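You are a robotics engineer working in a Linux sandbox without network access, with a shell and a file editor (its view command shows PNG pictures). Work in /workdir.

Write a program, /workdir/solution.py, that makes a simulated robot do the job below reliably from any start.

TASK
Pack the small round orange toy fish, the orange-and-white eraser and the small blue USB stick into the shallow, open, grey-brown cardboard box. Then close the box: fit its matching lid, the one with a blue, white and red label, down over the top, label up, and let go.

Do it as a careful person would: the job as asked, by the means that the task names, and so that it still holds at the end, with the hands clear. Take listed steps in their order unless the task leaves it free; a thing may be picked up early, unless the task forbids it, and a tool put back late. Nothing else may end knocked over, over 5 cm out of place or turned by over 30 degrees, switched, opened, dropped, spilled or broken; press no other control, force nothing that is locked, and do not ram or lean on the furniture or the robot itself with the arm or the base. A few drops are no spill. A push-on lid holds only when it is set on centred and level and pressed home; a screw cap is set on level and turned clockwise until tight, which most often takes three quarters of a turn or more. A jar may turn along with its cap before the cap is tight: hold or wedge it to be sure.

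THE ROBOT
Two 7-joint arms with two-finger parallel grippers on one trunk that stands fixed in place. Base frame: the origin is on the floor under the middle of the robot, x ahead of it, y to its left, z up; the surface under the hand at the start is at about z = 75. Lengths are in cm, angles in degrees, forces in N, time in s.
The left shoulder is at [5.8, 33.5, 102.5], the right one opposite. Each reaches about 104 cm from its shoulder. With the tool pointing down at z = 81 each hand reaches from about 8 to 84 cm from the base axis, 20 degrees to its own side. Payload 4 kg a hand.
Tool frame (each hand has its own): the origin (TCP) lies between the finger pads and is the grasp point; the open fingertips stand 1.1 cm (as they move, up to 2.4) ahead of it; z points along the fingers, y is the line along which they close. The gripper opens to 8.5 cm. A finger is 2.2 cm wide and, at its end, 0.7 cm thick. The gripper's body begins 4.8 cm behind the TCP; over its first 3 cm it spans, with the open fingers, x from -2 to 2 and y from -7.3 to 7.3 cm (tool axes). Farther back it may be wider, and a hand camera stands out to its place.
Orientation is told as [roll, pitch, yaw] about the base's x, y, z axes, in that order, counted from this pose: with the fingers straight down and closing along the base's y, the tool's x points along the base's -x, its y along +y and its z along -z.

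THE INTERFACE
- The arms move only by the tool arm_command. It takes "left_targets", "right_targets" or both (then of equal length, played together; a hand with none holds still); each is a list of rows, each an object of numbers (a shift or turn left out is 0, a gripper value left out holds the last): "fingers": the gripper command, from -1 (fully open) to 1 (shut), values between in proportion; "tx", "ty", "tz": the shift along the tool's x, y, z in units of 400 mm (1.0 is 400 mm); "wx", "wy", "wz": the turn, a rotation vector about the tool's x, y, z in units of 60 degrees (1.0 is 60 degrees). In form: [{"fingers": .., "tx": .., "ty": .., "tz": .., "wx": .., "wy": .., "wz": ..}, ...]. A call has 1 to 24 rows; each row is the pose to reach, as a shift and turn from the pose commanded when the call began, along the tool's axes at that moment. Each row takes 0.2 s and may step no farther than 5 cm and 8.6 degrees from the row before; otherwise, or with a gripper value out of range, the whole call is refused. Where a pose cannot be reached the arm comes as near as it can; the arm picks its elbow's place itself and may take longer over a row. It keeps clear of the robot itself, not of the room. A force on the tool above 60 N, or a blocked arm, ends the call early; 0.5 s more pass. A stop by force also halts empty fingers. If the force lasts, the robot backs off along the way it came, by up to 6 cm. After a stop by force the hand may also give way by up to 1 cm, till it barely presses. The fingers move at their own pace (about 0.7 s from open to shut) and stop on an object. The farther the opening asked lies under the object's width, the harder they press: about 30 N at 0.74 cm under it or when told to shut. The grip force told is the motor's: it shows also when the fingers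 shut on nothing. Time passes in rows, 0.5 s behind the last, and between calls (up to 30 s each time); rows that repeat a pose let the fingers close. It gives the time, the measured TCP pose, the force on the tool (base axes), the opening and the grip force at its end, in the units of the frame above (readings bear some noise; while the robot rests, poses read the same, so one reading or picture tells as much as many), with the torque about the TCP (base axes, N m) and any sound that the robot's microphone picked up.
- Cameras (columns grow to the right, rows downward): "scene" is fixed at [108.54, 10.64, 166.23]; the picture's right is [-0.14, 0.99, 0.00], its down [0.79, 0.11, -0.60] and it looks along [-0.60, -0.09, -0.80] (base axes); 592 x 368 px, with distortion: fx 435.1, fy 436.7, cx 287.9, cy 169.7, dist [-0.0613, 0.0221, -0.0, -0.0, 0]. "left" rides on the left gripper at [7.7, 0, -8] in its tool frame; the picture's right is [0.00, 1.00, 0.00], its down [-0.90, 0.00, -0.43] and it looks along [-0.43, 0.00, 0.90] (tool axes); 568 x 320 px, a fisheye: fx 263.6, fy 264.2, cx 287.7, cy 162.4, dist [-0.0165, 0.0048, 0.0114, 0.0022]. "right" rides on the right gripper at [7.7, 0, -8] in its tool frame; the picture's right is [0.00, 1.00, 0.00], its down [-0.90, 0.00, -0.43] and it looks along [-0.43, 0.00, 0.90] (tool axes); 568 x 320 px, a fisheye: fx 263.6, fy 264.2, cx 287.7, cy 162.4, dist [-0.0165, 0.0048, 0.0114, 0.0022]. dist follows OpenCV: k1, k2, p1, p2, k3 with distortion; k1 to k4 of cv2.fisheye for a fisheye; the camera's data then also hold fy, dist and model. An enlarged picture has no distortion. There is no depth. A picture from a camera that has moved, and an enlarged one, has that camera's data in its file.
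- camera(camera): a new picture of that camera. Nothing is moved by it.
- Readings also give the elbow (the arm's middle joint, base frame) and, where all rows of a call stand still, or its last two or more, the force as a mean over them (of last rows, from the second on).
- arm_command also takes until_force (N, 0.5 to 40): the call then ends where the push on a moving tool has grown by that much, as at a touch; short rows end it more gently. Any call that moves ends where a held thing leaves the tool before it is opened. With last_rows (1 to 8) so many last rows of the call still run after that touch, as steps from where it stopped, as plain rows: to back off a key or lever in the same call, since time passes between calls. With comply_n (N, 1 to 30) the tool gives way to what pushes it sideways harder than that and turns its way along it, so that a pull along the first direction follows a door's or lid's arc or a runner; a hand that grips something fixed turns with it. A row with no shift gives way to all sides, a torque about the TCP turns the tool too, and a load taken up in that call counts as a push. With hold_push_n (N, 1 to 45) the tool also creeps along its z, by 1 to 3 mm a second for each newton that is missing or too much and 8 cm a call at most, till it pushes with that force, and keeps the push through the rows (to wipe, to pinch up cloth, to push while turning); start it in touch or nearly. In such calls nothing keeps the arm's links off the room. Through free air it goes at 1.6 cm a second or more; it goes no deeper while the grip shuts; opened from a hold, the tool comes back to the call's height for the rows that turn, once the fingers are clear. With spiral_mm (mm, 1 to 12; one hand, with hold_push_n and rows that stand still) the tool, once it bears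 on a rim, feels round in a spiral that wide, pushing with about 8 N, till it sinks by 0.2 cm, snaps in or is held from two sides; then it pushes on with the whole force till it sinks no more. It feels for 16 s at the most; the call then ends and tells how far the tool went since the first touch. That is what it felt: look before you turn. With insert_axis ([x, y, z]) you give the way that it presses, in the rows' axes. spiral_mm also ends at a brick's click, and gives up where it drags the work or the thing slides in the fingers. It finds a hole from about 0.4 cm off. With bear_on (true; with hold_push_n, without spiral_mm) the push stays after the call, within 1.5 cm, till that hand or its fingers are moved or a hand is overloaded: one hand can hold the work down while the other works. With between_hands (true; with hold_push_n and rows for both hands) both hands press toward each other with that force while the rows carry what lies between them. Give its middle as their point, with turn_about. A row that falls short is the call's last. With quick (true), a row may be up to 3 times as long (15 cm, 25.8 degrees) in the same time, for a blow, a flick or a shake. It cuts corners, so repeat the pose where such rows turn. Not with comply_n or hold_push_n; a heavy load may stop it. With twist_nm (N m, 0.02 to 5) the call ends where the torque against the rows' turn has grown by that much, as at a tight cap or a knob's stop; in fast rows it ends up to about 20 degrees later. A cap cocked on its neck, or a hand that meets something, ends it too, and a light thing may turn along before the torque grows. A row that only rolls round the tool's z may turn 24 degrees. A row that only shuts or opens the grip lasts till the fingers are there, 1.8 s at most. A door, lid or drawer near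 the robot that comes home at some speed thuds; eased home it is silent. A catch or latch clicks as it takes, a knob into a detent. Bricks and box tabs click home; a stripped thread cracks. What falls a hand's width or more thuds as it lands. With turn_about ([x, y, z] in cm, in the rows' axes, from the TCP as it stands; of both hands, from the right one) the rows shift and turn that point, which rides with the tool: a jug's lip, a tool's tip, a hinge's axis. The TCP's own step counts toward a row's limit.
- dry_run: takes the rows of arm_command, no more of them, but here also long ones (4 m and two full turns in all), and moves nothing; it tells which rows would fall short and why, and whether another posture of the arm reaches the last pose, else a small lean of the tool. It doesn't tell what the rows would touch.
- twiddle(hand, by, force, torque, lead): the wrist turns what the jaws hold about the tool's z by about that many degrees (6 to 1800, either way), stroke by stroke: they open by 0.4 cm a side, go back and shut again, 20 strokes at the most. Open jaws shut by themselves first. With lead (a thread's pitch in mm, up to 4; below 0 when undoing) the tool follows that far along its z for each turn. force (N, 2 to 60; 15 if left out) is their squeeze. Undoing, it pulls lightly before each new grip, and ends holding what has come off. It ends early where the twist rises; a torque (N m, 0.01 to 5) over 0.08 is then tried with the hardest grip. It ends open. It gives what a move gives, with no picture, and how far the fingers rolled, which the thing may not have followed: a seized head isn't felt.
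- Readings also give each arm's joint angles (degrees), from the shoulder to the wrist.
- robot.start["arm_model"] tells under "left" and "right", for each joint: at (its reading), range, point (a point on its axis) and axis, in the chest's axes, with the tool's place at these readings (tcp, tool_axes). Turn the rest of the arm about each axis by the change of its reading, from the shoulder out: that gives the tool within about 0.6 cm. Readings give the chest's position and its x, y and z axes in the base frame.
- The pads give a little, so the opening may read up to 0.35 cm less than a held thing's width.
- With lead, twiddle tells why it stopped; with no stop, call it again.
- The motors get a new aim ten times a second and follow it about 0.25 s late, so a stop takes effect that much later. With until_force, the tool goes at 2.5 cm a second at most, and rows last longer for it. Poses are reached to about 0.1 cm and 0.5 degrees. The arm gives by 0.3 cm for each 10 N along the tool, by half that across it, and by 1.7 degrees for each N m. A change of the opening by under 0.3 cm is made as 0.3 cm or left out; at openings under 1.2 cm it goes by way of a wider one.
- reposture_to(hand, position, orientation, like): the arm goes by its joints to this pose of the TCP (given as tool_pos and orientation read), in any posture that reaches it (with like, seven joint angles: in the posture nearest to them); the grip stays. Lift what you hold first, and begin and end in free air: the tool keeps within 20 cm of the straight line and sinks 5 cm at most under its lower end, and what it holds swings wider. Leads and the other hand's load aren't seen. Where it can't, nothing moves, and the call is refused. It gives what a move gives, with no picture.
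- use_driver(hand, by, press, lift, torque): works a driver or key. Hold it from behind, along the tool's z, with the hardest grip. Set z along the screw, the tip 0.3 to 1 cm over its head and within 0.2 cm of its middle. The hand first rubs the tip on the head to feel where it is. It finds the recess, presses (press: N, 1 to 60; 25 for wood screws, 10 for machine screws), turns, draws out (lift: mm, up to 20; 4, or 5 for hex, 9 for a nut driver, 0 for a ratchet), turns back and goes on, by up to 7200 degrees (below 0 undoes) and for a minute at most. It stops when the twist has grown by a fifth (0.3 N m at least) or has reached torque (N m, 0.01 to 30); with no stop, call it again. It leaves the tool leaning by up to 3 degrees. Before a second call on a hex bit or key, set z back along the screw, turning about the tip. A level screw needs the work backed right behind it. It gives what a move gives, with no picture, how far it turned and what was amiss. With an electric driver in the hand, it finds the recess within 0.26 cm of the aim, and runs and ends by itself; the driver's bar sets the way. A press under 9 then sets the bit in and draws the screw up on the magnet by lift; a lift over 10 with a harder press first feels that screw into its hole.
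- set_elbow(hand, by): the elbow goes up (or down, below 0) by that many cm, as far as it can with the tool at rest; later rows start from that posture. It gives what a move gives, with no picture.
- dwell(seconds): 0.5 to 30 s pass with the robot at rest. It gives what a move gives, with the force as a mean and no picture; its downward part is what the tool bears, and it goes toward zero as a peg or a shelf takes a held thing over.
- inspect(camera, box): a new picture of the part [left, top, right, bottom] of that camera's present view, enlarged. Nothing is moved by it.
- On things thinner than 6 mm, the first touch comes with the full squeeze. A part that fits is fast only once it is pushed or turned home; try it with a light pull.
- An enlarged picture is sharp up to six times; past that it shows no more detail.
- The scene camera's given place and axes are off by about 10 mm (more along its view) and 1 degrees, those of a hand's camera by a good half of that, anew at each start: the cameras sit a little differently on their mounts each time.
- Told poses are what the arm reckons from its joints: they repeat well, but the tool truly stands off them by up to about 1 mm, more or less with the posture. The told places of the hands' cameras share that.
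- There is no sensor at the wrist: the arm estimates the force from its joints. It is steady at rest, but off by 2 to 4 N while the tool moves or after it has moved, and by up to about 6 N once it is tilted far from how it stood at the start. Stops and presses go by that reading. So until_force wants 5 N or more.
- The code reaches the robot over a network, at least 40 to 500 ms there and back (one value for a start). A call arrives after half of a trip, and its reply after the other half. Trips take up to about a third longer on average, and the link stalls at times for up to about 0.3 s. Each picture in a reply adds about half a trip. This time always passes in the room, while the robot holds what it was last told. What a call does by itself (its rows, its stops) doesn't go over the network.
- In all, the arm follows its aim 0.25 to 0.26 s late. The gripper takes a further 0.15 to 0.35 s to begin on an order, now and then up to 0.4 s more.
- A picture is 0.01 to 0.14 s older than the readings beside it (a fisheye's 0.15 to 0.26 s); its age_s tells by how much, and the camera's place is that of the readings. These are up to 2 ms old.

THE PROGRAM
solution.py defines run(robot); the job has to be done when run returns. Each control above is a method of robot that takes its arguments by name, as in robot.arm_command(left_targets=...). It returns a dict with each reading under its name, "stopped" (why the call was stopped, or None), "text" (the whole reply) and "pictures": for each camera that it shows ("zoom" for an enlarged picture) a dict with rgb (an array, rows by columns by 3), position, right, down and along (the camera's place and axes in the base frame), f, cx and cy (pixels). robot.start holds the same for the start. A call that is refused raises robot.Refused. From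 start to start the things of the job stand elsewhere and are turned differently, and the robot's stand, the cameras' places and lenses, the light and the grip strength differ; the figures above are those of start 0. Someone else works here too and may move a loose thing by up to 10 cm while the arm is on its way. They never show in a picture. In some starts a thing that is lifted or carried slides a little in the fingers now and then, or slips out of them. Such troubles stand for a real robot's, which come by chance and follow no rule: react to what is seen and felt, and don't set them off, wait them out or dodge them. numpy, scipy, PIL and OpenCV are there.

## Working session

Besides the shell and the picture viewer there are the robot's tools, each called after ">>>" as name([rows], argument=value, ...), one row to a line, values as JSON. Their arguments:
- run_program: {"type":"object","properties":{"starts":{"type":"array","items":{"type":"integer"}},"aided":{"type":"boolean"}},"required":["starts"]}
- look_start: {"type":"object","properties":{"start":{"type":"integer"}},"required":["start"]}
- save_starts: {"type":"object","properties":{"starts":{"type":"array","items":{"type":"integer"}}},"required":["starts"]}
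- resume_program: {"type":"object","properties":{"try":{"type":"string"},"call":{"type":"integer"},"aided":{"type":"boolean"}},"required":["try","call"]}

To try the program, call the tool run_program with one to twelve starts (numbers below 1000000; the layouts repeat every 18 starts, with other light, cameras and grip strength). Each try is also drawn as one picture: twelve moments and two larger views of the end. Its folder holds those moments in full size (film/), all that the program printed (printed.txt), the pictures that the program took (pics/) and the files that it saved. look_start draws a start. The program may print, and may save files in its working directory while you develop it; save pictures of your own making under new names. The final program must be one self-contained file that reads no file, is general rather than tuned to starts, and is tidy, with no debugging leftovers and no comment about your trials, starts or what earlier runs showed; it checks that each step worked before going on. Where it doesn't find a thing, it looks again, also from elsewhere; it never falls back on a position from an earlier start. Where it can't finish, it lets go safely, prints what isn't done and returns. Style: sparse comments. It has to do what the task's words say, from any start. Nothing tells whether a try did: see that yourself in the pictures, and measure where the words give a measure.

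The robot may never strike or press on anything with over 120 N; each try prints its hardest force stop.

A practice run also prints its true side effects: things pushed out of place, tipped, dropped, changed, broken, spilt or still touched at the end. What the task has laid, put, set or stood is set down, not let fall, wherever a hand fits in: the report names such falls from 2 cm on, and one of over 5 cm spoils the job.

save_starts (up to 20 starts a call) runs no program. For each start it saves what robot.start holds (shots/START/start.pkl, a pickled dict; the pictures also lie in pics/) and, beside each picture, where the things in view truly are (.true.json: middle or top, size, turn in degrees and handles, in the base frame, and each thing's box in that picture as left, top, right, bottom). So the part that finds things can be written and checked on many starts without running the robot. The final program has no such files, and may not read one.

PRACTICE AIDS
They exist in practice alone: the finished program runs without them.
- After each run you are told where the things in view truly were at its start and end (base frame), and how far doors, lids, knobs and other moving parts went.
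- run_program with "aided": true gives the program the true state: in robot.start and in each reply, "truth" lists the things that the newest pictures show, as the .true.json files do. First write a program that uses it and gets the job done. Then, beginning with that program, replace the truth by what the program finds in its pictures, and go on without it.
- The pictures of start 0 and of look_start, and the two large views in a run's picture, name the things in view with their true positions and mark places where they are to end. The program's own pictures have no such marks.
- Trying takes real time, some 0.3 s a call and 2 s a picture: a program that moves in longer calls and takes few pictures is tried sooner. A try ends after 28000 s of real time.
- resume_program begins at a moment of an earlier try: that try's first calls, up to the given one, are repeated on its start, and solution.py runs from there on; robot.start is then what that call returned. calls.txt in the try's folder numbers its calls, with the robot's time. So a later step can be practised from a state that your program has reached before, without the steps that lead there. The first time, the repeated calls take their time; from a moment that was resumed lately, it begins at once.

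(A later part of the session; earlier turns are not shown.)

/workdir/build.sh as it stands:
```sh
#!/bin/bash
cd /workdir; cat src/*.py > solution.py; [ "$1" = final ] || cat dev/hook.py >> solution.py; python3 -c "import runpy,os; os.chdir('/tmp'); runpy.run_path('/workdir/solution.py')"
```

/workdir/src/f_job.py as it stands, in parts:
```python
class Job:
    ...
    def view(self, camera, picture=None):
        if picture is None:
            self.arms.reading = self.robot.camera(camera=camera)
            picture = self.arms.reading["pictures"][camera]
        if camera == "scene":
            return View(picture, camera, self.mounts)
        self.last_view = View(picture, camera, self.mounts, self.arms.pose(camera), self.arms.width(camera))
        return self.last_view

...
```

>>> run_program(starts=[0], aided=true)

```text
start 0: the program crashed; ended at 8 s after 3 calls; force stops 0; side effects: none; picture: runs/007_start0/film.png
truly, at the start (base frame, cm): toy fish middle [60.3, 0.2, 76.5], turned -140.0 degrees; flat cardboard box middle [46.8, 3.4, 76.9], turned 107.0 degrees; eraser middle [60.9, 8.7, 75.6], turned 120.0 degrees; usb stick middle [72.1, 38.3, 75.4], turned -70.0 degrees; cardboard box lid middle [49.2, -36.7, 75.9], turned 107.0 degrees; spare power adapter middle [57.0, 28.0, 77.6], turned -90.0 degrees; patch lead plug middle [69.7, 29.8, 75.5], turned -171.0 degrees; recorder record key middle [75.5, 18.4, 80.6], slid to -0.0 (shut 0.0, open 0.3); patch lead middle [69.3, 17.9, 75.3]; recorder play key middle [75.5, 15.7, 80.6], slid to -0.0 (shut 0.0, open 0.3); recorder rewind key middle [75.5, 13.0, 80.6], slid to -0.0 (shut 0.0, open 0.3); recorder forward key middle [75.5, 10.3, 80.6], slid to -0.0 (shut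 0.0, open 0.3); recorder stop key middle [75.5, 7.6, 80.6], slid to -0.0 (shut 0.0, open 0.3); patch lead plug middle [68.1, 5.7, 75.5], turned -11.0 degrees; recorder lid middle [82.7, 13.0, 80.8], turned to -0.0 degrees (shut 0.0, open 95.0); cassette middle [84.0, 29.5, 75.6], turned -82.0 degrees
truly, at the end (base frame, cm): toy fish middle [60.3, 0.2, 76.5], turned -140.0 degrees; flat cardboard box middle [46.8, 3.4, 76.9], turned 107.0 degrees; eraser middle [60.9, 8.7, 75.6], turned 120.0 degrees; usb stick middle [72.1, 38.3, 75.4], turned -70.0 degrees; cardboard box lid middle [49.2, -36.7, 75.9], turned 107.0 degrees; sponge middle [74.0, -45.0, 76.6]; rechargeable battery middle [78.0, -32.1, 76.1], turned -90.0 degrees; rechargeable battery middle [78.0, -29.5, 76.1], turned -90.0 degrees; wooden tray middle [78.0, -28.0, 75.6], turned -90.0 degrees; rechargeable battery middle [78.0, -26.9, 76.1], turned -90.0 degrees; rechargeable battery middle [78.0, -24.3, 76.1], turned -90.0 degrees; pencil middle [69.0, -65.0, 75.4], turned -87.0 degrees; studio headphones middle [48.2, 74.5, 79.2], turned -66.0 degrees; spare power adapter middle [57.0, 28.0, 77.6], turned -90.0 degrees; cassette middle [71.5, -5.0, 75.6], turned -87.0 degrees; drinking glass middle [93.0, -48.0, 79.6], turned -90.0 degrees
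truly, parts that move: recorder record key slides from 0 (shut) to 3 (open) mm: -0 at the start, -0 to -0 on the way, -0 at the end; recorder play key slides from 0 (shut) to 3 (open) mm: -0 at the start, -0 to -0 on the way, -0 at the end; recorder rewind key slides from 0 (shut) to 3 (open) mm: -0 at the start, -0 to -0 on the way, -0 at the end; recorder forward key slides from 0 (shut) to 3 (open) mm: -0 at the start, -0 to -0 on the way, -0 at the end; recorder stop key slides from 0 (shut) to 3 (open) mm: -0 at the start, -0 to -0 on the way, -0 at the end; recorder lid turns from 0 (shut) to 95 (open) degrees: -0 at the start, -0 to -0 on the way, -0 at the end
Traceback (most recent call last):
  File "solution.py", line 1244, in run
    try: _run(_R(robot))
         ~~~~^^^^^^^^^^^
  File "solution.py", line 1168, in run
    job.work()
    ~~~~~~~~^^
  File "solution.py", line 1148, in work
    self.lid = self.locate(LID, self.rough(start, LID), "right")
               ~~~~~~~~~~~^^^^^^^^^^^^^^^^^^^^^^^^^^^^^^^^^^^^^^
  File "solution.py", line 1199, in w
    try: r=fn(*a,**k)
           ~~^^^^^^^^
  File "solution.py", line 738, in locate
    pose = None if guess is None else self.measure(size, guess.p, hand)
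                                      ~~~~~~~~~~~~^^^^^^^^^^^^^^^^^^^^^
  File "solution.py", line 757, in measure
    view = self.look(camera, spot)
  File "solution.py", line 725, in look
    return self.view(hand)
           ~~~~~~~~~^^^^^^
  File "solution.py", line 710, in view
    self.last_view = View(picture, camera, self.mounts, self.arms.pose(camera), self.arms.width(camera))
                                                        ~~~~~~~~~~~~~~^^^^^^^^
  File "solution.py", line 429, in pose
    angles = Rotation.from_euler("xyz", self.reading[f"{hand}_orientation"], degrees=True)
                                        ~~~~~~~~~~~~^^^^^^^^^^^^^^^^^^^^^^^
KeyError: 'right_orientation'
```

```bash
cd /workdir; python3 - <<'E'
p='src/f_job.py'; s=open(p).read()
s=s.replace("""            self.arms.reading = self.robot.camera(camera=camera)
            picture = self.arms.reading["pictures"][camera]
""","""            picture = self.robot.camera(camera=camera)["pictures"][camera]
""")
open(p,'w').write(s)
E
wc -l src/*; ./build.sh
```

```text
  101 src/a_head.py
   83 src/b_view.py
  204 src/c_find.py
  139 src/d_arms.py
  167 src/e_plan.py
  478 src/f_job.py
 1172 total
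```

>>> run_program(starts=[0], aided=true)

```text
start 0: the program crashed; ended at 181 s after 104 calls; force stops 0; side effects: none; picture: runs/008_start0/film.png
truly, at the start (base frame, cm): toy fish middle [60.3, 0.2, 76.5], turned -140.0 degrees; flat cardboard box middle [46.8, 3.4, 76.9], turned 107.0 degrees; eraser middle [60.9, 8.7, 75.6], turned 120.0 degrees; usb stick middle [72.1, 38.3, 75.4], turned -70.0 degrees; cardboard box lid middle [49.2, -36.7, 75.9], turned 107.0 degrees; spare power adapter middle [57.0, 28.0, 77.6], turned -90.0 degrees; patch lead plug middle [69.7, 29.8, 75.5], turned -171.0 degrees; recorder record key middle [75.5, 18.4, 80.6], slid to -0.0 (shut 0.0, open 0.3); patch lead middle [69.3, 17.9, 75.3]; recorder play key middle [75.5, 15.7, 80.6], slid to -0.0 (shut 0.0, open 0.3); recorder rewind key middle [75.5, 13.0, 80.6], slid to -0.0 (shut 0.0, open 0.3); recorder forward key middle [75.5, 10.3, 80.6], slid to -0.0 (shut 0.0, open 0.3); recorder stop key middle [75.5, 7.6, 80.6], slid to -0.0 (shut 0.0, open 0.3); patch lead plug middle [68.1, 5.7, 75.5], turned -11.0 degrees; recorder lid middle [82.7, 13.0, 80.8], turned to -0.0 degrees (shut 0.0, open 95.0); cassette middle [84.0, 29.5, 75.6], turned -82.0 degrees
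truly, at the end (base frame, cm): flat cardboard box middle [47.2, 3.1, 76.9], turned 104.0 degrees; cardboard box lid middle [47.0, 3.5, 78.9], turned 104.0 degrees; patch lead plug middle [68.1, 5.7, 75.5], turned -11.0 degrees; cassette middle [71.5, -5.0, 75.6], turned -87.0 degrees; recorder stop key middle [75.5, 7.6, 80.6], slid to -0.0 (shut 0.0, open 0.3); recorder forward key middle [75.5, 10.3, 80.6], slid to -0.0 (shut 0.0, open 0.3); recorder rewind key middle [75.5, 13.0, 80.6], slid to -0.0 (shut 0.0, open 0.3); patch lead middle [69.3, 17.9, 75.3]; recorder play key middle [75.5, 15.7, 80.6], slid to -0.0 (shut 0.0, open 0.3); spare power adapter middle [57.0, 28.0, 77.6], turned -90.0 degrees; recorder record key middle [75.5, 18.4, 80.6], slid to -0.0 (shut 0.0, open 0.3); tape head middle [79.9, 13.0, 79.9], slid to -0.0 (shut 0.0, open 0.3); microphone plug middle [82.6, -2.5, 75.6], turned -90.0 degrees; studio headphones middle [48.2, 74.5, 79.2], turned -66.0 degrees; recorder lid middle [82.7, 13.0, 80.8], turned to -0.0 degrees (shut 0.0, open 95.0); rechargeable battery middle [78.0, -24.3, 76.1], turned -90.0 degrees
truly, parts that move: recorder record key slides from 0 (shut) to 3 (open) mm: -0 at the start, -0 to -0 on the way, -0 at the end; recorder play key slides from 0 (shut) to 3 (open) mm: -0 at the start, -0 to -0 on the way, -0 at the end; recorder rewind key slides from 0 (shut) to 3 (open) mm: -0 at the start, -0 to -0 on the way, -0 at the end; recorder forward key slides from 0 (shut) to 3 (open) mm: -0 at the start, -0 to -0 on the way, -0 at the end; recorder stop key slides from 0 (shut) to 3 (open) mm: -0 at the start, -0 to -0 on the way, -0 at the end; recorder lid turns from 0 (shut) to 95 (open) degrees: -0 at the start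, -0 to -0 on the way, -0 at the end; tape head slides from 0 (shut) to 3 (open) mm: -0 at the start, -0 to -0 on the way, -0 at the end; notebook cover turns from 0 (shut) to 178 (open) degrees: -0 at the start, -0 to -0 on the way, -0 at the end
Traceback (most recent call last):
  File "solution.py", line 1243, in run
    try: _run(_R(robot))
         ~~~~^^^^^^^^^^^
  File "solution.py", line 1167, in run
    job.work()
    ~~~~~~~~^^
  File "solution.py", line 1155, in work
    self.close()
    ~~~~~~~~~~^^
  File "solution.py", line 945, in close
    self.lid = self.locate(LID, self.lid, "right")
               ~~~~~~~~~~~^^^^^^^^^^^^^^^^^^^^^^^^
  File "solution.py", line 1198, in w
    try: r=fn(*a,**k)
           ~~^^^^^^^^
  File "solution.py", line 740, in locate
    for views in self.search():
                 ~~~~~~~~~~~^^
  File "solution.py", line 730, in search
    yield [self.look(hand, (x, y), 38.0, 20), self.view("scene")]
           ~~~~~~~~~^^^^^^^^^^^^^^^^^^^^^^^^
  File "solution.py", line 715, in look
    now = arms.wrist_roll(hand, spot, heading(-arms.aim[hand].R[:, 0]))
  File "solution.py", line 440, in wrist_roll
    return (SIDE[hand] * (yaw - heading(p - self.shoulder[hand]))) % 360
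                                        ~~^~~~~~~~~~~~~~~~~~~~~
ValueError: operands could not be broadcast together with shapes (2,) (3,)
```

```bash
cd /workdir; ls; ls runs | tail; find runs/008_start0 -type f | head -50; cat $(find runs/008_start0 -name log.txt)
```

```text
build.sh
dev
pics
runs
shots
solution.py
src
start0
view
002_start0
003_start0
004_start6
005_start8
007_start0
008_start0
runs/008_start0/log.txt
runs/008_start0/film/09_148s.png
runs/008_start0/film/01_13s.png
runs/008_start0/film/06_91s.png
runs/008_start0/film/08_129s.png
runs/008_start0/film/11_181s.png
runs/008_start0/film/00_0s.png
runs/008_start0/film/07_113s.png
runs/008_start0/film/03_47s.png
runs/008_start0/film/02_37s.png
runs/008_start0/film/10_174s.png
runs/008_start0/film/04_60s.png
runs/008_start0/film/05_78s.png
runs/008_start0/calls.txt
runs/008_start0/views.pkl
runs/008_start0/solution.py
runs/008_start0/printed.txt
runs/008_start0/pics/090_right.png
runs/008_start0/pics/123_left.png
runs/008_start0/pics/104_right.json
runs/008_start0/pics/025_left.png
runs/008_start0/pics/074_left.png
runs/008_start0/pics/004_right.png
runs/008_start0/pics/011_right.json
runs/008_start0/pics/004_right.json
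runs/008_start0/pics/108_right.json
runs/008_start0/pics/000_scene.png
runs/008_start0/pics/047_left.png
runs/008_start0/pics/000_left.json
runs/008_start0/pics/045_left.json
runs/008_start0/pics/000_left.png
runs/008_start0/pics/074_left.json
runs/008_start0/pics/036_left.png
runs/008_start0/pics/118_right.json
runs/008_start0/pics/103_left.png
runs/008_start0/pics/118_right.png
runs/008_start0/pics/000_scene.json
runs/008_start0/pics/015_left.png
runs/008_start0/pics/106_left.png
runs/008_start0/pics/020_left.png
runs/008_start0/pics/128_right.png
runs/008_start0/pics/011_right.png
runs/008_start0/pics/055_left.png
runs/008_start0/pics/104_right.png
runs/008_start0/pics/095_left.png
runs/008_start0/pics/103_left.json
runs/008_start0/pics/018_left.png
runs/008_start0/pics/108_right.png
runs/008_start0/pics/123_left.json
runs/008_start0/pics/122_scene.json
   0.0 sight [ vscene0 toy fish ] -> [S([58.83  0.07] y-48 w2.0 m0.6)]
   0.0 sight [ vright1 toy fish ] -> []
   0.0 sight [ vleft2 toy fish ] -> [S([59.42  0.02] y-51 w1.9 m0.8)]
   0.0 sight [ vscene0 eraser ] -> []
   0.0 sight [ vright1 eraser ] -> []
   0.0 sight [ vleft2 eraser ] -> [S([60.72  7.46] y-63 w2.3 m0.5)]
   0.0 sight [ vscene0 USB stick ] -> [S([71.13 38.21] y18 w1.8 m0.3)]
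   0.0 sight [ vright1 USB stick ] -> [S([72.8  39.61] y20 w1.8 m0.5)]
   0.0 sight [ vleft2 USB stick ] -> [S([71.25 37.84] y20 w1.6 m0.4)]
   0.0 > locate [ LID <[ 50. -37.  75.] y105.0 t0.0> right]
   7.2  TRUTH fish ([60.3, 0.2, 76.5], -140.0, 0)
   7.2  TRUTH box ([46.8, 3.4, 76.9], 107.0, 0)
   7.2  TRUTH eraser ([60.9, 8.7, 75.6], 120.0, 0)
   7.2  TRUTH usb ([72.1, 38.3, 75.4], -70.0, 90)
   7.2  TRUTH lid ([49.2, -36.7, 75.9], 107.0, 0)
  17.1  fit_block [[vright4 vright5 vright6] <[ 49.5 -36.5  75. ] y105.0 t0.0> LID True]calibrate=True reach=2.40 -> Fit(<[ 49.17 -36.75  75.  ] y107.7 t0.0> sh[0.89 0.79 0.81] sl0.015 {'right': array([-0.26, -0.22,  0.53,  0.41, -0.04, -0.07])} good)
  17.1 locate  -> <[ 49.17 -36.75  75.  ] y107.7 t0.0>
  17.1 > locate [ BOX <[47.  3. 75.] y105.0 t0.0> left]
  36.8  fit_block [[vleft8 vleft9 vleft10] <[47.5  3.  75. ] y105.0 t0.0> BOX False]calibrate=True reach=2.40 -> Fit(<[46.96  3.5  75.  ] y105.9 t0.0> sh[0.63 0.62 0.65] sl0.025 {'left': array([ 0.32,  0.08, -0.06, -1.14,  0.04, -0.04])} good)
  36.8 locate  -> <[46.96  3.5  75.  ] y105.9 t0.0>
  36.8 > find_item [ toy fish]
  39.5  sight [ vleft11 toy fish  3.00] -> [S([60.4   0.22] y-51 w2.2 m0.4) S([61.24  7.52] y-30 w2.5 m3.0)]
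  39.5 find_item  -> S([60.4   0.22] y-51 w2.2 m0.4)
  39.5 > pick [ left toy fish S([60.4   0.22] y-51 w2.2 m0.4)]
  39.5  plan_pick [ left toy fish S([60.4   0.22] y-51 w2.2 m0.4)  <[46.96  3.5  75.  ] y105.9 t0.0>] -> [<[60.4   0.22 77.73] y-10.6 t0.0> 4.29]
  41.8  sight [ vleft12 toy fish  3.00] -> [S([60.35  0.25] y-50 w2.5 m0.5) S([60.78  7.49] y-26 w2.7 m3.0)]
  41.8  plan_pick [ left toy fish S([60.35  0.25] y-50 w2.5 m0.5)  <[46.96  3.5  75.  ] y105.9 t0.0>] -> [<[60.35  0.25 77.73] y-9.9 t0.0> 4.16]
  47.0  grip call 25: w 2.72,8.51 f 29.8,0.1
  48.6 pick  -> True
  48.6 > place [ left toy fish]
  50.1  plan_place [ left toy fish <[46.96  3.5  75.  ] y105.9 t0.0> ] -> <[49.08 -2.14 77.93] y103.9 t0.0>
  54.2  TRUTH fish ([49.1, -2.1, 82.7], -29.0, 11)
  54.2  fit_block [[vleft13] <[46.96  3.5  75.  ] y105.9 t0.0> BOX]reach=0.80 -> Fit(<[46.9   3.38 75.  ] y106.4 t0.0> sh[0.89] sl0.057  good)
  54.2  STOP call 29: stopped in row 7 (left hand): the force on the tool changed by as much as was asked; the commanded pose now li L[49.04, -2.14, 78.7] R[32.03, -50.02, 100.05] w2.35,8.51
  60.8 place  -> True
  60.8 > locate [ BOX <[46.96  3.5  75.  ] y105.9 t0.0> left]
  62.5  TRUTH fish ([49.8, -1.7, 76.9], -25.0, 0)
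  62.5  fit_block [[vleft14] <[47.5  3.5 75. ] y105.0 t0.0> BOX] -> Fit(<[46.98  3.49 75.  ] y105.8 t0.0> sh[0.56] sl0.039  good)
  62.5 locate  -> <[46.98  3.49 75.  ] y105.8 t0.0>
  62.5 > find_item [ eraser]
  65.2  sight [ vleft15 eraser  3.00] -> [S([61.53  7.79] y-61 w2.4 m0.3)]
  65.2 find_item  -> S([61.53  7.79] y-61 w2.4 m0.3)
  65.2 > pick [ left eraser S([61.53  7.79] y-61 w2.4 m0.3)]
  65.2  plan_pick [ left eraser S([61.53  7.79] y-61 w2.4 m0.3)  <[46.98  3.49 75.  ] y105.8 t0.0>] -> [<[61.53  7.79 77.53] y119.1 t0.0> 4.65]
  67.1  sight [ vleft16 eraser  3.00] -> [S([61.53  7.8 ] y-61 w2.3 m0.2)]
  67.1  plan_pick [ left eraser S([61.53  7.8 ] y-61 w2.3 m0.2)  <[46.98  3.49 75.  ] y105.8 t0.0>] -> [<[61.53  7.8  77.53] y119.4 t0.0> 4.65]
  72.4  grip call 40: w 2.21,8.51 f 30.1,0.1
  74.1 pick  -> True
  74.1 > place [ left eraser]
  75.6  plan_place [ left eraser <[46.98  3.49 75.  ] y105.8 t0.0> ] -> <[46.51  7.   77.93] y123.9 t0.0>
  78.3  TRUTH eraser ([45.9, 7.9, 82.2], 124.0, 0)
  78.3  fit_block [[vleft17] <[46.98  3.49 75.  ] y105.8 t0.0> BOX]reach=0.80 -> Fit(<[47.03  3.45 75.  ] y107.3 t0.0> sh[0.59] sl0.074  good)
  78.3  STOP call 44: stopped in row 7 (left hand): the force on the tool changed by as much as was asked; the commanded pose now li L[46.5, 7.01, 77.93] R[32.03, -50.02, 100.05] w2.21,8.51
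  85.3 place  -> True
  85.3 > locate [ BOX <[46.98  3.49 75.  ] y105.8 t0.0> left]
  86.8  TRUTH eraser ([45.9, 7.9, 76.0], 124.0, 0)
  86.8  fit_block [[vleft18] <[47.5  3.5 75. ] y105.0 t0.0> BOX] -> Fit(<[47.    3.47 75.  ] y105.9 t0.0> sh[0.61] sl0.040  good)
  86.8 locate  -> <[47.    3.47 75.  ] y105.9 t0.0>
  86.8 > find_item [ USB stick]
  90.7  sight [ vleft19 USB stick  3.00] -> [S([72.19 38.32] y20 w1.7 m0.4)]
  90.7 find_item  -> S([72.19 38.32] y20 w1.7 m0.4)
  90.7 > pick [ left USB stick S([72.19 38.32] y20 w1.7 m0.4)]
  90.7  plan_pick [ left USB stick S([72.19 38.32] y20 w1.7 m0.4)  <[47.    3.47 75.  ] y105.9 t0.0>] -> [<[72.19 38.32 77.54] y20.0 t0.0> 4.20]
  95.4  sight [ vleft20 USB stick  3.00] -> [S([72.03 38.33] y19 w1.8 m0.4)]
  95.4  plan_pick [ left USB stick S([72.03 38.33] y19 w1.8 m0.4)  <[47.    3.47 75.  ] y105.9 t0.0>] -> [<[72.03 38.33 77.54] y19.4 t0.0> 4.20]
 101.2  grip call 55: w 1.79,8.51 f 29.9,0.0
 102.7 pick  -> True
 102.7 > place [ left USB stick]
 104.2  plan_place [ left USB stick <[47.    3.47 75.  ] y105.9 t0.0> ] -> <[45.62  1.   77.94] y13.9 t0.0>
 109.2  TRUTH usb ([45.9, 1.0, 82.0], -76.0, 90)
 109.2  fit_block [[vleft21] <[47.    3.47 75.  ] y105.9 t0.0> BOX]reach=0.80 -> Fit(<[46.78  3.41 75.  ] y106.5 t0.0> sh[0.81] sl0.057  good)
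 116.0 place  -> True
 116.0 > locate [ BOX <[47.    3.47 75.  ] y105.9 t0.0> left]
 117.7  TRUTH usb ([45.9, 1.1, 75.8], -76.0, 90)
 117.7  fit_block [[vleft22] <[47.   3.5 75. ] y105.0 t0.0> BOX] -> Fit(<[46.97  3.48 75.  ] y105.8 t0.0> sh[0.71] sl0.032  good)
 117.7 locate  -> <[46.97  3.48 75.  ] y105.8 t0.0>
 117.7 > locate [ LID <[ 49.17 -36.75  75.  ] y107.7 t0.0> right]
 122.4  NOT ARRIVED left <[ 32.  50. 100.] y90.0 t0.0> <[ 31.96  49.77 100.15] y90.0 t0.4> q[-50.2, 3.9, -18.5, 111.5, 1.8, 64.7, 120.9] chest axes: [[1.0, 0.0, 0.0], [0.0, 1.0, 0.0], [0.0, 0.0, 1.0]]
 125.4  fit_block [[vright23] <[ 49.5 -37.   75. ] y105.0 t0.0> LID True]level=False reach=1.40 -> Fit(<[ 49.18 -36.73  75.01] y107.6 t0.5> sh[0.85] sl0.080  good)
 125.4  fit_block [[vright23] <[ 49.18 -36.73  75.  ] y107.6 t0.0> LID True]reach=0.50 -> Fit(<[ 49.17 -36.72  75.  ] y107.6 t0.0> sh[0.85] sl0.024  good)
 125.4 locate  -> <[ 49.17 -36.72  75.  ] y107.6 t0.0>
 131.3 plan_lid [ <[ 49.17 -36.72  75.  ] y107.6 t0.0> <[46.97  3.48 75.  ] y105.8 t0.0>  []] -> [0 []]
 131.3 > put_lid_on [ 0]
 139.9  NOT ARRIVED left <[ 45.49 -25.16  85.81] y107.6 t22.0> <[ 45.75 -25.13  86.12] y108.1 t22.2> q[42.2, 51.2, -20.9, 69.3, 13.7, 40.7, 10.5] chest axes: [[1.0, 0.0, 0.0], [0.0, 1.0, 0.0], [0.0, 0.0, 1.0]]
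 141.3  fit_block [[vleft26 vright27] <[ 49.17 -36.72  75.  ] y107.6 t0.0> LID True]level=False reach=1.40 -> Fit(<[ 49.31 -36.75  75.29] y107.2 t1.8> sh[0.97 0.85] sl0.074  good)
 141.3  fit_block [[vleft26 vright27] <[ 49.31 -36.75  75.  ] y107.2 t0.0> LID True]reach=0.50 -> Fit(<[ 49.24 -36.79  75.  ] y107.2 t0.0> sh[0.65 0.69] sl0.025  good)
 141.3  dry every row is in reach
 141.3  two call 78: L[45.68, -25.17, 79.78] F[-0.6, 0.5, -1.4] R[52.9, -48.35, 79.91] F[0.0, 1.8, 0.6]
 143.8  two call 79: L[45.62, -25.19, 76.84] F[0.4, 0.3, 0.6] R[52.91, -48.35, 76.9] F[-0.2, 0.7, 0.1]
 145.7  two call 80: L[46.12, -26.5, 76.83] F[-0.8, 6.5, 2.7] R[52.45, -47.11, 76.98] F[1.7, -4.4, -1.0]
 147.7  clasping [ 0] -> 
 147.7  > deliver [ <[ 49.24 -36.79  75.  ] y107.2 t0.0> 0 <[ 49.24 -36.79  81.3 ] y107.2 t0.0> <[46.97  3.48 81.3 ] y105.8 t0.0>]
 147.7   two call 81: L[36.43, 11.69, 83.0] F[-0.3, 5.4, -0.2] R[42.28, -9.03, 83.13] F[1.0, -7.7, 0.3]
 152.6   clasping [ 0] -> 
 152.6   TRUTH lid ([39.3, 1.3, 82.2], 106.0, 0)
 152.6   fit_block [[vleft28 vright29] <[46.97  3.48 75.  ] y105.8 t0.0> BOX]reach=0.80 -> Fit(<[46.78  3.44 75.  ] y106.2 t0.0> sh[0.79 0.98] sl0.106  good)
 152.6   two call 84: L[43.92, 13.78, 83.0] F[-1.5, 4.9, 0.5] R[49.89, -6.92, 83.17] F[1.4, -4.9, 0.1]
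 155.3   TRUTH lid ([46.9, 3.4, 82.3], 106.0, 1)
 155.3   fit_block [[vleft30 vright31] <[46.78  3.44 81.3 ] y106.2 t0.0> LID True]level=False reach=1.00 -> Fit(<[47.07  3.33 81.08] y108.2 t3.5> sh[0.6  0.52] sl0.090  good)
 155.3   clasping [ 0] -> 
 155.3   > fit_over_box [ <[47.07  3.33 81.08] y108.2 t3.5> 0]
 155.3    two call 87: L[43.35, 14.41, 81.45] F[-0.4, 5.0, -0.8] R[48.45, -6.37, 83.99] F[2.6, -6.0, -1.4]
 157.2    two call 88: L[43.33, 14.44, 79.87] F[-0.8, 4.6, -0.4] R[48.46, -6.34, 82.43] F[1.7, -4.1, 1.1]
 158.7    two call 89: L[44.23, 13.92, 79.76] F[-0.9, 4.8, -1.4] R[49.37, -6.84, 82.37] F[1.7, -5.1, 0.4]
 162.6    two call 90: L[44.48, 13.86, 78.72] F[0.9, 3.6, 2.8] R[49.74, -6.97, 80.28] F[1.1, -5.2, 5.3]
 165.2   fit_over_box  -> [<[47.21  3.2  77.3 ] y106.2 t0.0> True]
 165.2  deliver  -> None
 165.2  two call 91: L[44.14, 15.0, 78.7] F[1.2, -1.8, 0.0] R[49.92, -8.09, 80.02] F[-0.2, 1.4, -0.9]
 166.7  two call 92: L[44.08, 15.04, 87.73] F[2.1, -1.9, -2.2] R[49.83, -8.09, 89.01] F[1.0, 0.6, -0.7]
 168.0 put_lid_on  -> True
 168.0 > locate [ LID <[47.21  3.2  77.3 ] y106.2 t0.0> right]
 172.0  TRUTH fish ([49.9, -2.2, 76.9], -27.0, 0)
 172.0  TRUTH box ([47.2, 3.1, 76.9], 104.0, 0)
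 172.0  TRUTH eraser ([46.4, 7.6, 76.0], 122.0, 0)
 172.0  TRUTH usb ([46.1, 0.8, 75.8], -78.0, 90)
 172.0  TRUTH lid ([47.0, 3.5, 78.9], 104.0, 5)
 172.0  fit_block [[vright32] <[49.  2. 75.] y105.0 t0.0> LID True]level=False reach=1.40 -> Fit(<[47.69  2.26 77.83] y107.0 t10.7> sh[0.3] sl0.739  BAD)
 172.0  fit_block [[vright32] <[49.   2.  77.5] y105.0 t0.0> LID True]level=False reach=1.40 -> Fit(<[47.16  3.06 78.42] y103.3 t3.9> sh[0.43] sl0.111  BAD)
 178.2  fit_block [[vright37] <[49.   1.5 75. ] y105.0 t0.0> LID True]level=False reach=1.40 -> Fit(<[48.02  1.41 77.75] y108.1 t17.2> sh[0.29] sl0.123  BAD)
 178.2  fit_block [[vright37] <[49.   1.5 77.5] y105.0 t0.0> LID True]level=False reach=1.40 -> Fit(<[47.94  2.81 78.35] y109.6 t10.1> sh[0.35] sl0.157  BAD)
```

```bash
cd /workdir; cat src/a_head.py src/b_view.py src/c_find.py
```

```text
"""Pack the toy fish, the eraser and the USB stick into the box, then close it with its lid.

The lid is wider than a gripper opens, so it is carried between the open fingers of both hands.
Lengths are in cm, angles in degrees, positions in the base frame.
"""
from dataclasses import dataclass
from itertools import product

import cv2
import numpy as np
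from scipy import ndimage
from scipy.optimize import least_squares
from scipy.spatial.transform import Rotation

TABLE = 75.0
BOX = np.array([18.2, 12.2, 3.8])
LID = np.array([19.0, 13.0, 1.9])
CARD = 0.25
AREA = (28.0, 92.0, -82.0, 62.0)

SIDE = {"left": 1, "right": -1}
UP = np.array([0.0, 0.0, 1.0])
TOOL_DOWN = np.diag([-1.0, 1.0, -1.0])
CAMERA_AT = np.array([7.7, 0.0, -8.0])
OPEN = 8.5


class GiveUp(Exception):
    pass


def turn(vector):
    return Rotation.from_rotvec(vector, degrees=True).as_matrix()


def turn_of(matrix):
    return Rotation.from_matrix(matrix).as_rotvec(degrees=True)


def spin(yaw):
    return turn([0.0, 0.0, yaw])


def heading(vector):
    return float(np.degrees(np.arctan2(vector[1], vector[0])))


def wrap(angle, period=360.0):
    return (angle + period / 2) % period - period / 2


def at(xy, z):
    return np.array([xy[0], xy[1], z], float)


def apart(a, b):
    return float(np.hypot(a[0] - b[0], a[1] - b[1]))


@dataclass
class Pose:
    p: np.ndarray
    R: np.ndarray

    def __call__(self, points):
        return np.asarray(points, float) @ self.R.T + self.p

    def __matmul__(self, other):
        return Pose(self(other.p), self.R @ other.R)

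    def inverse(self):
        return Pose(-self.R.T @ self.p, self.R.T)

    def shifted(self, by):
        return Pose(self.p + by, self.R)

    def nudged(self, six):
        return self @ Pose(np.asarray(six[:3], float), turn(six[3:]))

    @property
    def yaw(self):
        return heading(self.R[:, 0])

    @property
    def tilt(self):
        return float(np.degrees(np.arccos(min(1.0, abs(self.R[2, 2])))))


def tip_ahead(width):
    """How far the fingertips stand ahead of the TCP at this opening."""
    return float(np.interp(width, [0, 2.6, 3.8, 5.1, 6.4, 8.5], [2.4, 2.38, 2.28, 2.08, 1.8, 1.1]))


def finger_outline(width, side):
    """Points on one finger, in the tool frame, from its tip up to the knuckle."""
    tip, points = tip_ahead(width), []
    for back, half, thick in ((0, 1.1, 0.7), (2.0, 1.2, 1.4), (3.8, 1.4, 2.3), (5.3, 2.0, 3.1)):
        points += [(x, side * (width / 2 + y), tip - back) for x in (-half, 0, half) for y in (0, thick)]
    return np.array(points)


class Grid:
    """A level raster over the table: rows run along x, columns along y."""

    def __init__(self, x0, x1, y0, y1, step):
        self.origin, self.step = np.array([x0, y0], float), step
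        self.xy = np.stack(np.meshgrid(np.arange(x0, x1, step), np.arange(y0, y1, step), indexing="ij"), -1)
        self.shape = self.xy.shape[:2]

    @classmethod
    def around(cls, centre, half, step):
        return cls(centre[0] - half, centre[0] + half, centre[1] - half, centre[1] + half, step)

    def lookup(self, image, points, outside=0.0):
        index = (np.asarray(points)[..., :2] - self.origin) / self.step
        return ndimage.map_coordinates(image, np.moveaxis(index, -1, 0), order=1, cval=outside)

    def disc(self, radius):
        size = 2 * int(round(radius / self.step)) + 1
        return cv2.getStructuringElement(cv2.MORPH_ELLIPSE, (size, size))

    def covered(self, pose, size, margin=0.0):
        local = (self.xy - pose.p[:2]) @ spin(pose.yaw)[:2, :2]
        return (np.abs(local) <= size[:2] / 2 + margin).all(-1)


class View:
    """A picture with its camera model. Colours are scaled so that the table top is white."""

    def __init__(self, picture, camera, mounts, tool=None, width=OPEN):
        self.camera, self.mounts, self.lens = camera, mounts, picture
        axes = np.column_stack([picture[key] for key in ("right", "down", "along")])
        self.told = Pose(np.array(picture["position"], float), Rotation.from_matrix(axes).as_matrix())
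        rgb = picture["rgb"].astype(np.float32)
        self.usable = np.ones(rgb.shape[:2], np.uint8)
        if picture.get("model") == "fisheye":
            rows, columns = np.indices(rgb.shape[:2])
            self.usable[np.hypot(columns - picture["cx"], rows - picture["cy"]) > 1.04 * picture["f"]] = 0
        if tool is not None:
            for side in (1, -1):
                knuckles = [(x, side * y, -5.5) for x in (-2.5, 2.5) for y in (0, 7.5)]
                finger = finger_outline(width, side)
                for part in (finger, np.vstack([finger[-6:], knuckles])):
                    self.hide(tool(part), 14)
        self.rgb = rgb
        samples, seen = self.from_above(Grid(*AREA, 1.0), TABLE)
        samples = samples[seen] if seen.sum() > 50 else rgb.reshape(-1, 3)
        level = samples.min(1)
        self.rgb = rgb / np.maximum(np.median(samples[level >= np.percentile(level, 65)], 0), 1.0)
        self.value = cv2.GaussianBlur(self.rgb, (0, 0), 0.7).max(2)

    def pose(self, mount=None):
        return self.told.nudged(self.mounts[self.camera] if mount is None else mount)

    def project(self, points, mount=None):
        lens, local = self.lens, self.pose(mount).inverse()(points)
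        depth = np.maximum(local[..., 2], 1e-3)
        radius = np.maximum(np.hypot(local[..., 0], local[..., 1]), 1e-9)
        if lens.get("model") == "fisheye":
            angle, terms = np.arctan2(radius, depth), lens["dist"]
        else:
            angle, terms = np.minimum(radius / depth, 2.0), lens.get("dist", [0, 0])[:2]
        scale = angle * (1 + sum(k * angle ** (2 * i + 2) for i, k in enumerate(terms))) / radius
        focal = [lens["f"], lens.get("fy", lens["f"])]
        return local[..., :2] * scale[..., None] * focal + [lens["cx"], lens["cy"]]

    def hide(self, points, margin):
        outline = cv2.convexHull(self.project(points).round().astype(np.int32))
        cv2.fillConvexPoly(self.usable, outline, 0)
        cv2.polylines(self.usable, [outline], True, 0, 2 * margin + 1)

    @staticmethod
    def sample(image, pixels):
        return cv2.remap(image, pixels.astype(np.float32), None, cv2.INTER_LINEAR)

    def sees(self, pixels):
        return self.sample(self.usable.astype(np.float32), pixels) > 0.99

    def from_above(self, grid, z):
        """The picture laid onto the level plane at z, and where it shows that plane."""
        pixels = self.project(np.dstack([grid.xy, np.full(grid.shape, z)]))
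        return self.sample(self.rgb, pixels), self.sees(pixels)


@dataclass
class Item:
    name: str
    hue: float
    patch: tuple
    patch_height: float
    length: float
    width: float
    height: float


# patch is the length and width of the coloured part; length is the room needed around its middle
FISH = Item("toy fish", 18.5, (2.6, 2.15), 2.0, 3.8, 2.6, 3.0)
ERASER = Item("eraser", 24.0, (4.0, 2.25), 1.1, 8.2, 2.25, 1.2)
STICK = Item("USB stick", 218.0, (4.0, 1.8), 0.7, 6.4, 1.8, 0.8)
ITEMS = (FISH, ERASER, STICK)
LABEL_HUE = 201.0
LABEL_AT = np.array([5.06, 2.02])
LABEL = np.array([6.05, 4.05])


@dataclass
class Sighting:
    p: np.ndarray
    yaw: float
    width: float
    misfit: float


def coloured(rgb, hue, spread, saturation, value):
    hsv = cv2.cvtColor(rgb, cv2.COLOR_RGB2HSV)
    return (np.abs(wrap(hsv[..., 0] - hue)) < spread) & (hsv[..., 1] > saturation) & (hsv[..., 2] > value)


def bare(rgb):
    """Where the table top shows, lit or shaded."""
    low, high = rgb.min(-1), rgb.max(-1)
    return (low > 0.48) & (high - low < 0.22 * high)


def item_patches(view, item, grid, floor=TABLE, boxed=False):
    """Sightings of the item's coloured part, the likeliest first."""
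    rgb, seen = view.from_above(grid, floor + item.patch_height)
    mask = coloured(rgb, item.hue, 12, 0.48, 0.16 if boxed else 0.3) & seen
    mask = cv2.morphologyEx(mask.astype(np.uint8), cv2.MORPH_CLOSE, grid.disc(0.25))
    labels, _ = ndimage.label(ndimage.binary_fill_holes(mask))
    hsv, table, found = cv2.cvtColor(rgb, cv2.COLOR_RGB2HSV), bare(rgb), []
    for index in np.flatnonzero(np.bincount(labels.ravel())[1:] * grid.step**2 > 1.2) + 1:
        blob = labels == index
        corners = cv2.boxPoints(cv2.minAreaRect(grid.xy[blob].astype(np.float32)))
        along, across = sorted((corners[1] - corners[0], corners[2] - corners[1]), key=np.linalg.norm)[::-1]
        size = np.array([np.linalg.norm(along), np.linalg.norm(across)]) + grid.step / 2
        if size[0] > 7.0:
            continue
        away = ndimage.distance_transform_edt(~blob) * grid.step
        ring = (away > 0.8) & (away < 1.8) & seen
        hue, saturation, _ = np.median(hsv[blob], 0)
        misfit = (
            abs(wrap(hue - item.hue)) / 4
            + max(0.0, 0.62 - saturation) / 0.08
            + abs(np.log(size[0] / item.patch[0])) / 0.3
            + abs(np.log(size[1] / item.patch[1])) / 0.6
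            + 2.0 * (not seen[away < 0.25].all())
        )
        if not boxed and ring.any():
            misfit += max(0.0, 0.6 - table[ring].mean()) / 0.15
        centre, yaw = corners.mean(0), heading(along)
        if item is FISH:
            depth = ndimage.distance_transform_edt(blob)
            centre = grid.xy[depth > 0.8 * depth.max()].mean(0)
            spokes = grid.xy[blob] - centre
            yaw = heading(spokes[np.argmax(np.hypot(*spokes.T))])
        found.append(Sighting(at(centre, floor), yaw, float(size[1]), float(misfit)))
    return sorted(found, key=lambda sighting: sighting.misfit)


def outline_kernel(size, yaw, step, band=1.2):
    grid = Grid.around((step / 2, step / 2), step * (int(13.5 / step) + 0.5), step)
    local = np.abs(grid.xy @ spin(yaw)[:2, :2])
    outside = (local - size[:2] / 2).max(-1)
    kernel = np.where(np.abs(outside) < band, np.clip(outside / step, -1, 1), 0)
    plus, minus = np.maximum(kernel, 0), np.maximum(-kernel, 0)
    return (plus / plus.sum() - minus / minus.sum()).astype(np.float32), (outside < -0.5).astype(np.float32)


def find_rectangles(view, size, labelled, floor=TABLE):
    """Rough poses of a dark block of this size, with or without the label, as (score, pose)."""
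    grid = Grid(*AREA, 0.5)
    (low, low_seen), (top, top_seen) = (view.from_above(grid, floor + z) for z in (0, size[2]))
    # The block's footprint is what looks dark both on the plane of its foot and on that of its top.
    light = np.log(np.clip(np.maximum(low.min(2), top.min(2)), 0.3, 0.8) / 0.3) / np.log(0.8 / 0.3)
    light = np.where(low_seen & top_seen, light, 0.5).astype(np.float32)
    blue = (coloured(top, LABEL_HUE, 8, 0.33, 0.3) & top_seen).astype(np.float32)
    yaws, scores = np.arange(0, 180, 5), []
    for yaw in yaws:
        edge, inside = outline_kernel(size, yaw, grid.step)
        label = np.minimum(cv2.filter2D(blue, -1, inside, borderType=cv2.BORDER_CONSTANT) * grid.step**2 / 6, 1)
        pale = cv2.filter2D(light, -1, inside / inside.sum())
        scores.append(cv2.filter2D(light, -1, edge) - 0.3 * pale - 0.5 * (1 - label if labelled else label))
    best, which, found = np.max(scores, 0), np.argmax(scores, 0), []
    for _ in range(3):
        cell = np.unravel_index(np.argmax(best), grid.shape)
        pose = Pose(at(grid.xy[cell], floor), spin(yaws[which[cell]]))
        if labelled and np.sum((grid.xy - pose.p[:2])[grid.covered(pose, size) & (blue > 0)] @ pose.R[:2, 0]) < 0:
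            pose = pose.nudged([0, 0, 0, 0, 0, 180])
        found.append((float(best[cell]), pose))
        best[np.hypot(*(grid.xy - pose.p[:2]).T).T < 7] = -9
    return [entry for entry in found if entry[0] > 0.2]


def outline_points(view, pose, size, labelled):
    """Points along the block's silhouette (and its label), each with the step toward the brighter side."""
    eye, points, brighter = pose.inverse()(view.pose().p), [], []
    rectangles = [(np.zeros(2), size[:2] / 2, 1)] + [(LABEL_AT, LABEL / 2, -1)] * labelled
    for centre, half, polarity in rectangles:
        for axis, sign in ((0, 1), (0, -1), (1, 1), (1, -1)):
            wall_shows = polarity > 0 and sign * eye[axis] > half[axis]
            along = np.arange(0.4 - half[1 - axis], half[1 - axis] - 0.39, 0.4)
            side = np.zeros((len(along), 3))
            side[:, axis], side[:, 1 - axis] = sign * half[axis], along
            points.append(side + at(centre, 0.0 if wall_shows else size[2]))
            brighter.append(np.tile(polarity * sign * np.eye(3)[axis], (len(along), 1)))
    return np.vstack(points), np.vstack(brighter)


def match_edges(view, pose, size, labelled, mount, reach):
    """Look up to reach cm across the expected outline for the step from dark to bright."""
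    points, brighter = outline_points(view, pose, size, labelled)
    pixels = view.project(pose(points), mount)
    tangent = view.project(pose(points + 0.1 * np.cross(UP, brighter)), mount) - pixels
    scale = np.linalg.norm(tangent, axis=1, keepdims=True) / 0.1
    normal = np.column_stack([tangent[:, 1], -tangent[:, 0]]) / (0.1 * scale)
    normal *= np.sign(np.sum(normal * (view.project(pose(points + 0.1 * brighter), mount) - pixels), 1))[:, None]
    window = np.maximum(reach * scale, 2.0)
    offsets = np.arange(-np.ceil(window.max()) - 4, np.ceil(window.max()) + 4.1, 0.5)
    line = pixels[:, None] + offsets[None, :, None] * normal[:, None]
    profile = sum(view.sample(view.value, line + k * tangent[:, None]) for k in (-1.2, 0, 1.2)) / 3
    dark, bright = np.roll(profile, 5, 1), np.roll(profile, -5, 1)
    contrast = np.log((bright + 0.1) / (dark + 0.1))
    usable = (np.abs(offsets) <= window) & view.sees(line)
    strength = np.where(usable & (dark < 0.62), contrast * (1 - 0.3 * (offsets / window) ** 2), 0)
    peak = strength.argmax(1)
    slope = np.maximum(np.gradient(profile, axis=1), 0) ** 2
    shift = offsets[peak]
    for _ in range(2):
        weight = slope * np.exp(-0.5 * ((offsets - shift[:, None]) / 2.0) ** 2) + 1e-12 * (offsets == 0)
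        shift = weight @ offsets / weight.sum(1)
    hit = (strength.max(1) > 0.22) & np.isfinite(shift)
    target = pixels + shift[:, None] * normal
    return points[hit], target[hit], normal[hit], scale[hit, 0], int(view.sees(pixels[None]).sum())


@dataclass
class Fit:
    pose: Pose
    mounts: dict
    shares: list
    slack: float

    @property
    def good(self):
        sound = all(np.abs(mount).max() < 2.5 for mount in self.mounts.values())
        return sound and min(self.shares) > 0.45 and self.slack < 0.15


def fit_block(views, pose, size, labelled=False, level=True, calibrate=False, reach=1.6):
    """Fit the block's pose to its edges in the views; with calibrate, also the cameras' mounts."""
    free = [0, 1, 5] if level else list(range(6))
    cameras = sorted({view.camera for view in views}) if calibrate else []
    spread = np.tile([0.4, 0.4, 0.4, 0.5, 0.5, 0.5], len(cameras))
    guess = np.concatenate([np.zeros(len(free))] + [views[0].mounts[camera] for camera in cameras])

    def unpack(x):
        six = np.zeros(6)
        six[free] = x[: len(free)]
        return pose.nudged(six), dict(zip(cameras, x[len(free):].reshape(-1, 6)))

    def errors(x):
        block, mounts = unpack(x)
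        return [
            np.sum((view.project(block(points), mounts.get(view.camera)) - target) * normal, 1)
            for view, (points, target, normal, _, _) in zip(views, matches)
        ]

    def residuals(x):
        return np.concatenate(errors(x) + [noise * x[len(free):] / spread, 0.01 * x[: len(free)]])

    for span, noise in ((reach, 2.0), (reach / 2, 1.0), (0.35, 0.5), (0.2, 0.4)):
        block, mounts = unpack(guess)
        matches = [match_edges(view, block, size, labelled, mounts.get(view.camera), span) for view in views]
        if sum(len(match[0]) for match in matches) < 15:
            return Fit(pose, {}, [0.0] * len(views), np.inf)
        result = least_squares(residuals, guess, loss="cauchy", f_scale=noise, max_nfev=25)
        guess = result.x
    shares = [
        np.sum(np.abs(error) < np.maximum(1.0, 0.08 * match[3])) / max(match[4], 40)
        for error, match in zip(errors(guess), matches)
    ]
    # slack: how far the block could shift or turn unnoticed, in cm at its corners
    jacobian = result.jac[:, : len(free)] / np.array([1, 1, 1, 0.11, 0.16, 0.2])[free]
    slack = 1 / np.linalg.svd(jacobian, compute_uv=False)[-1]
    return Fit(*unpack(guess), shares, float(slack))
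```

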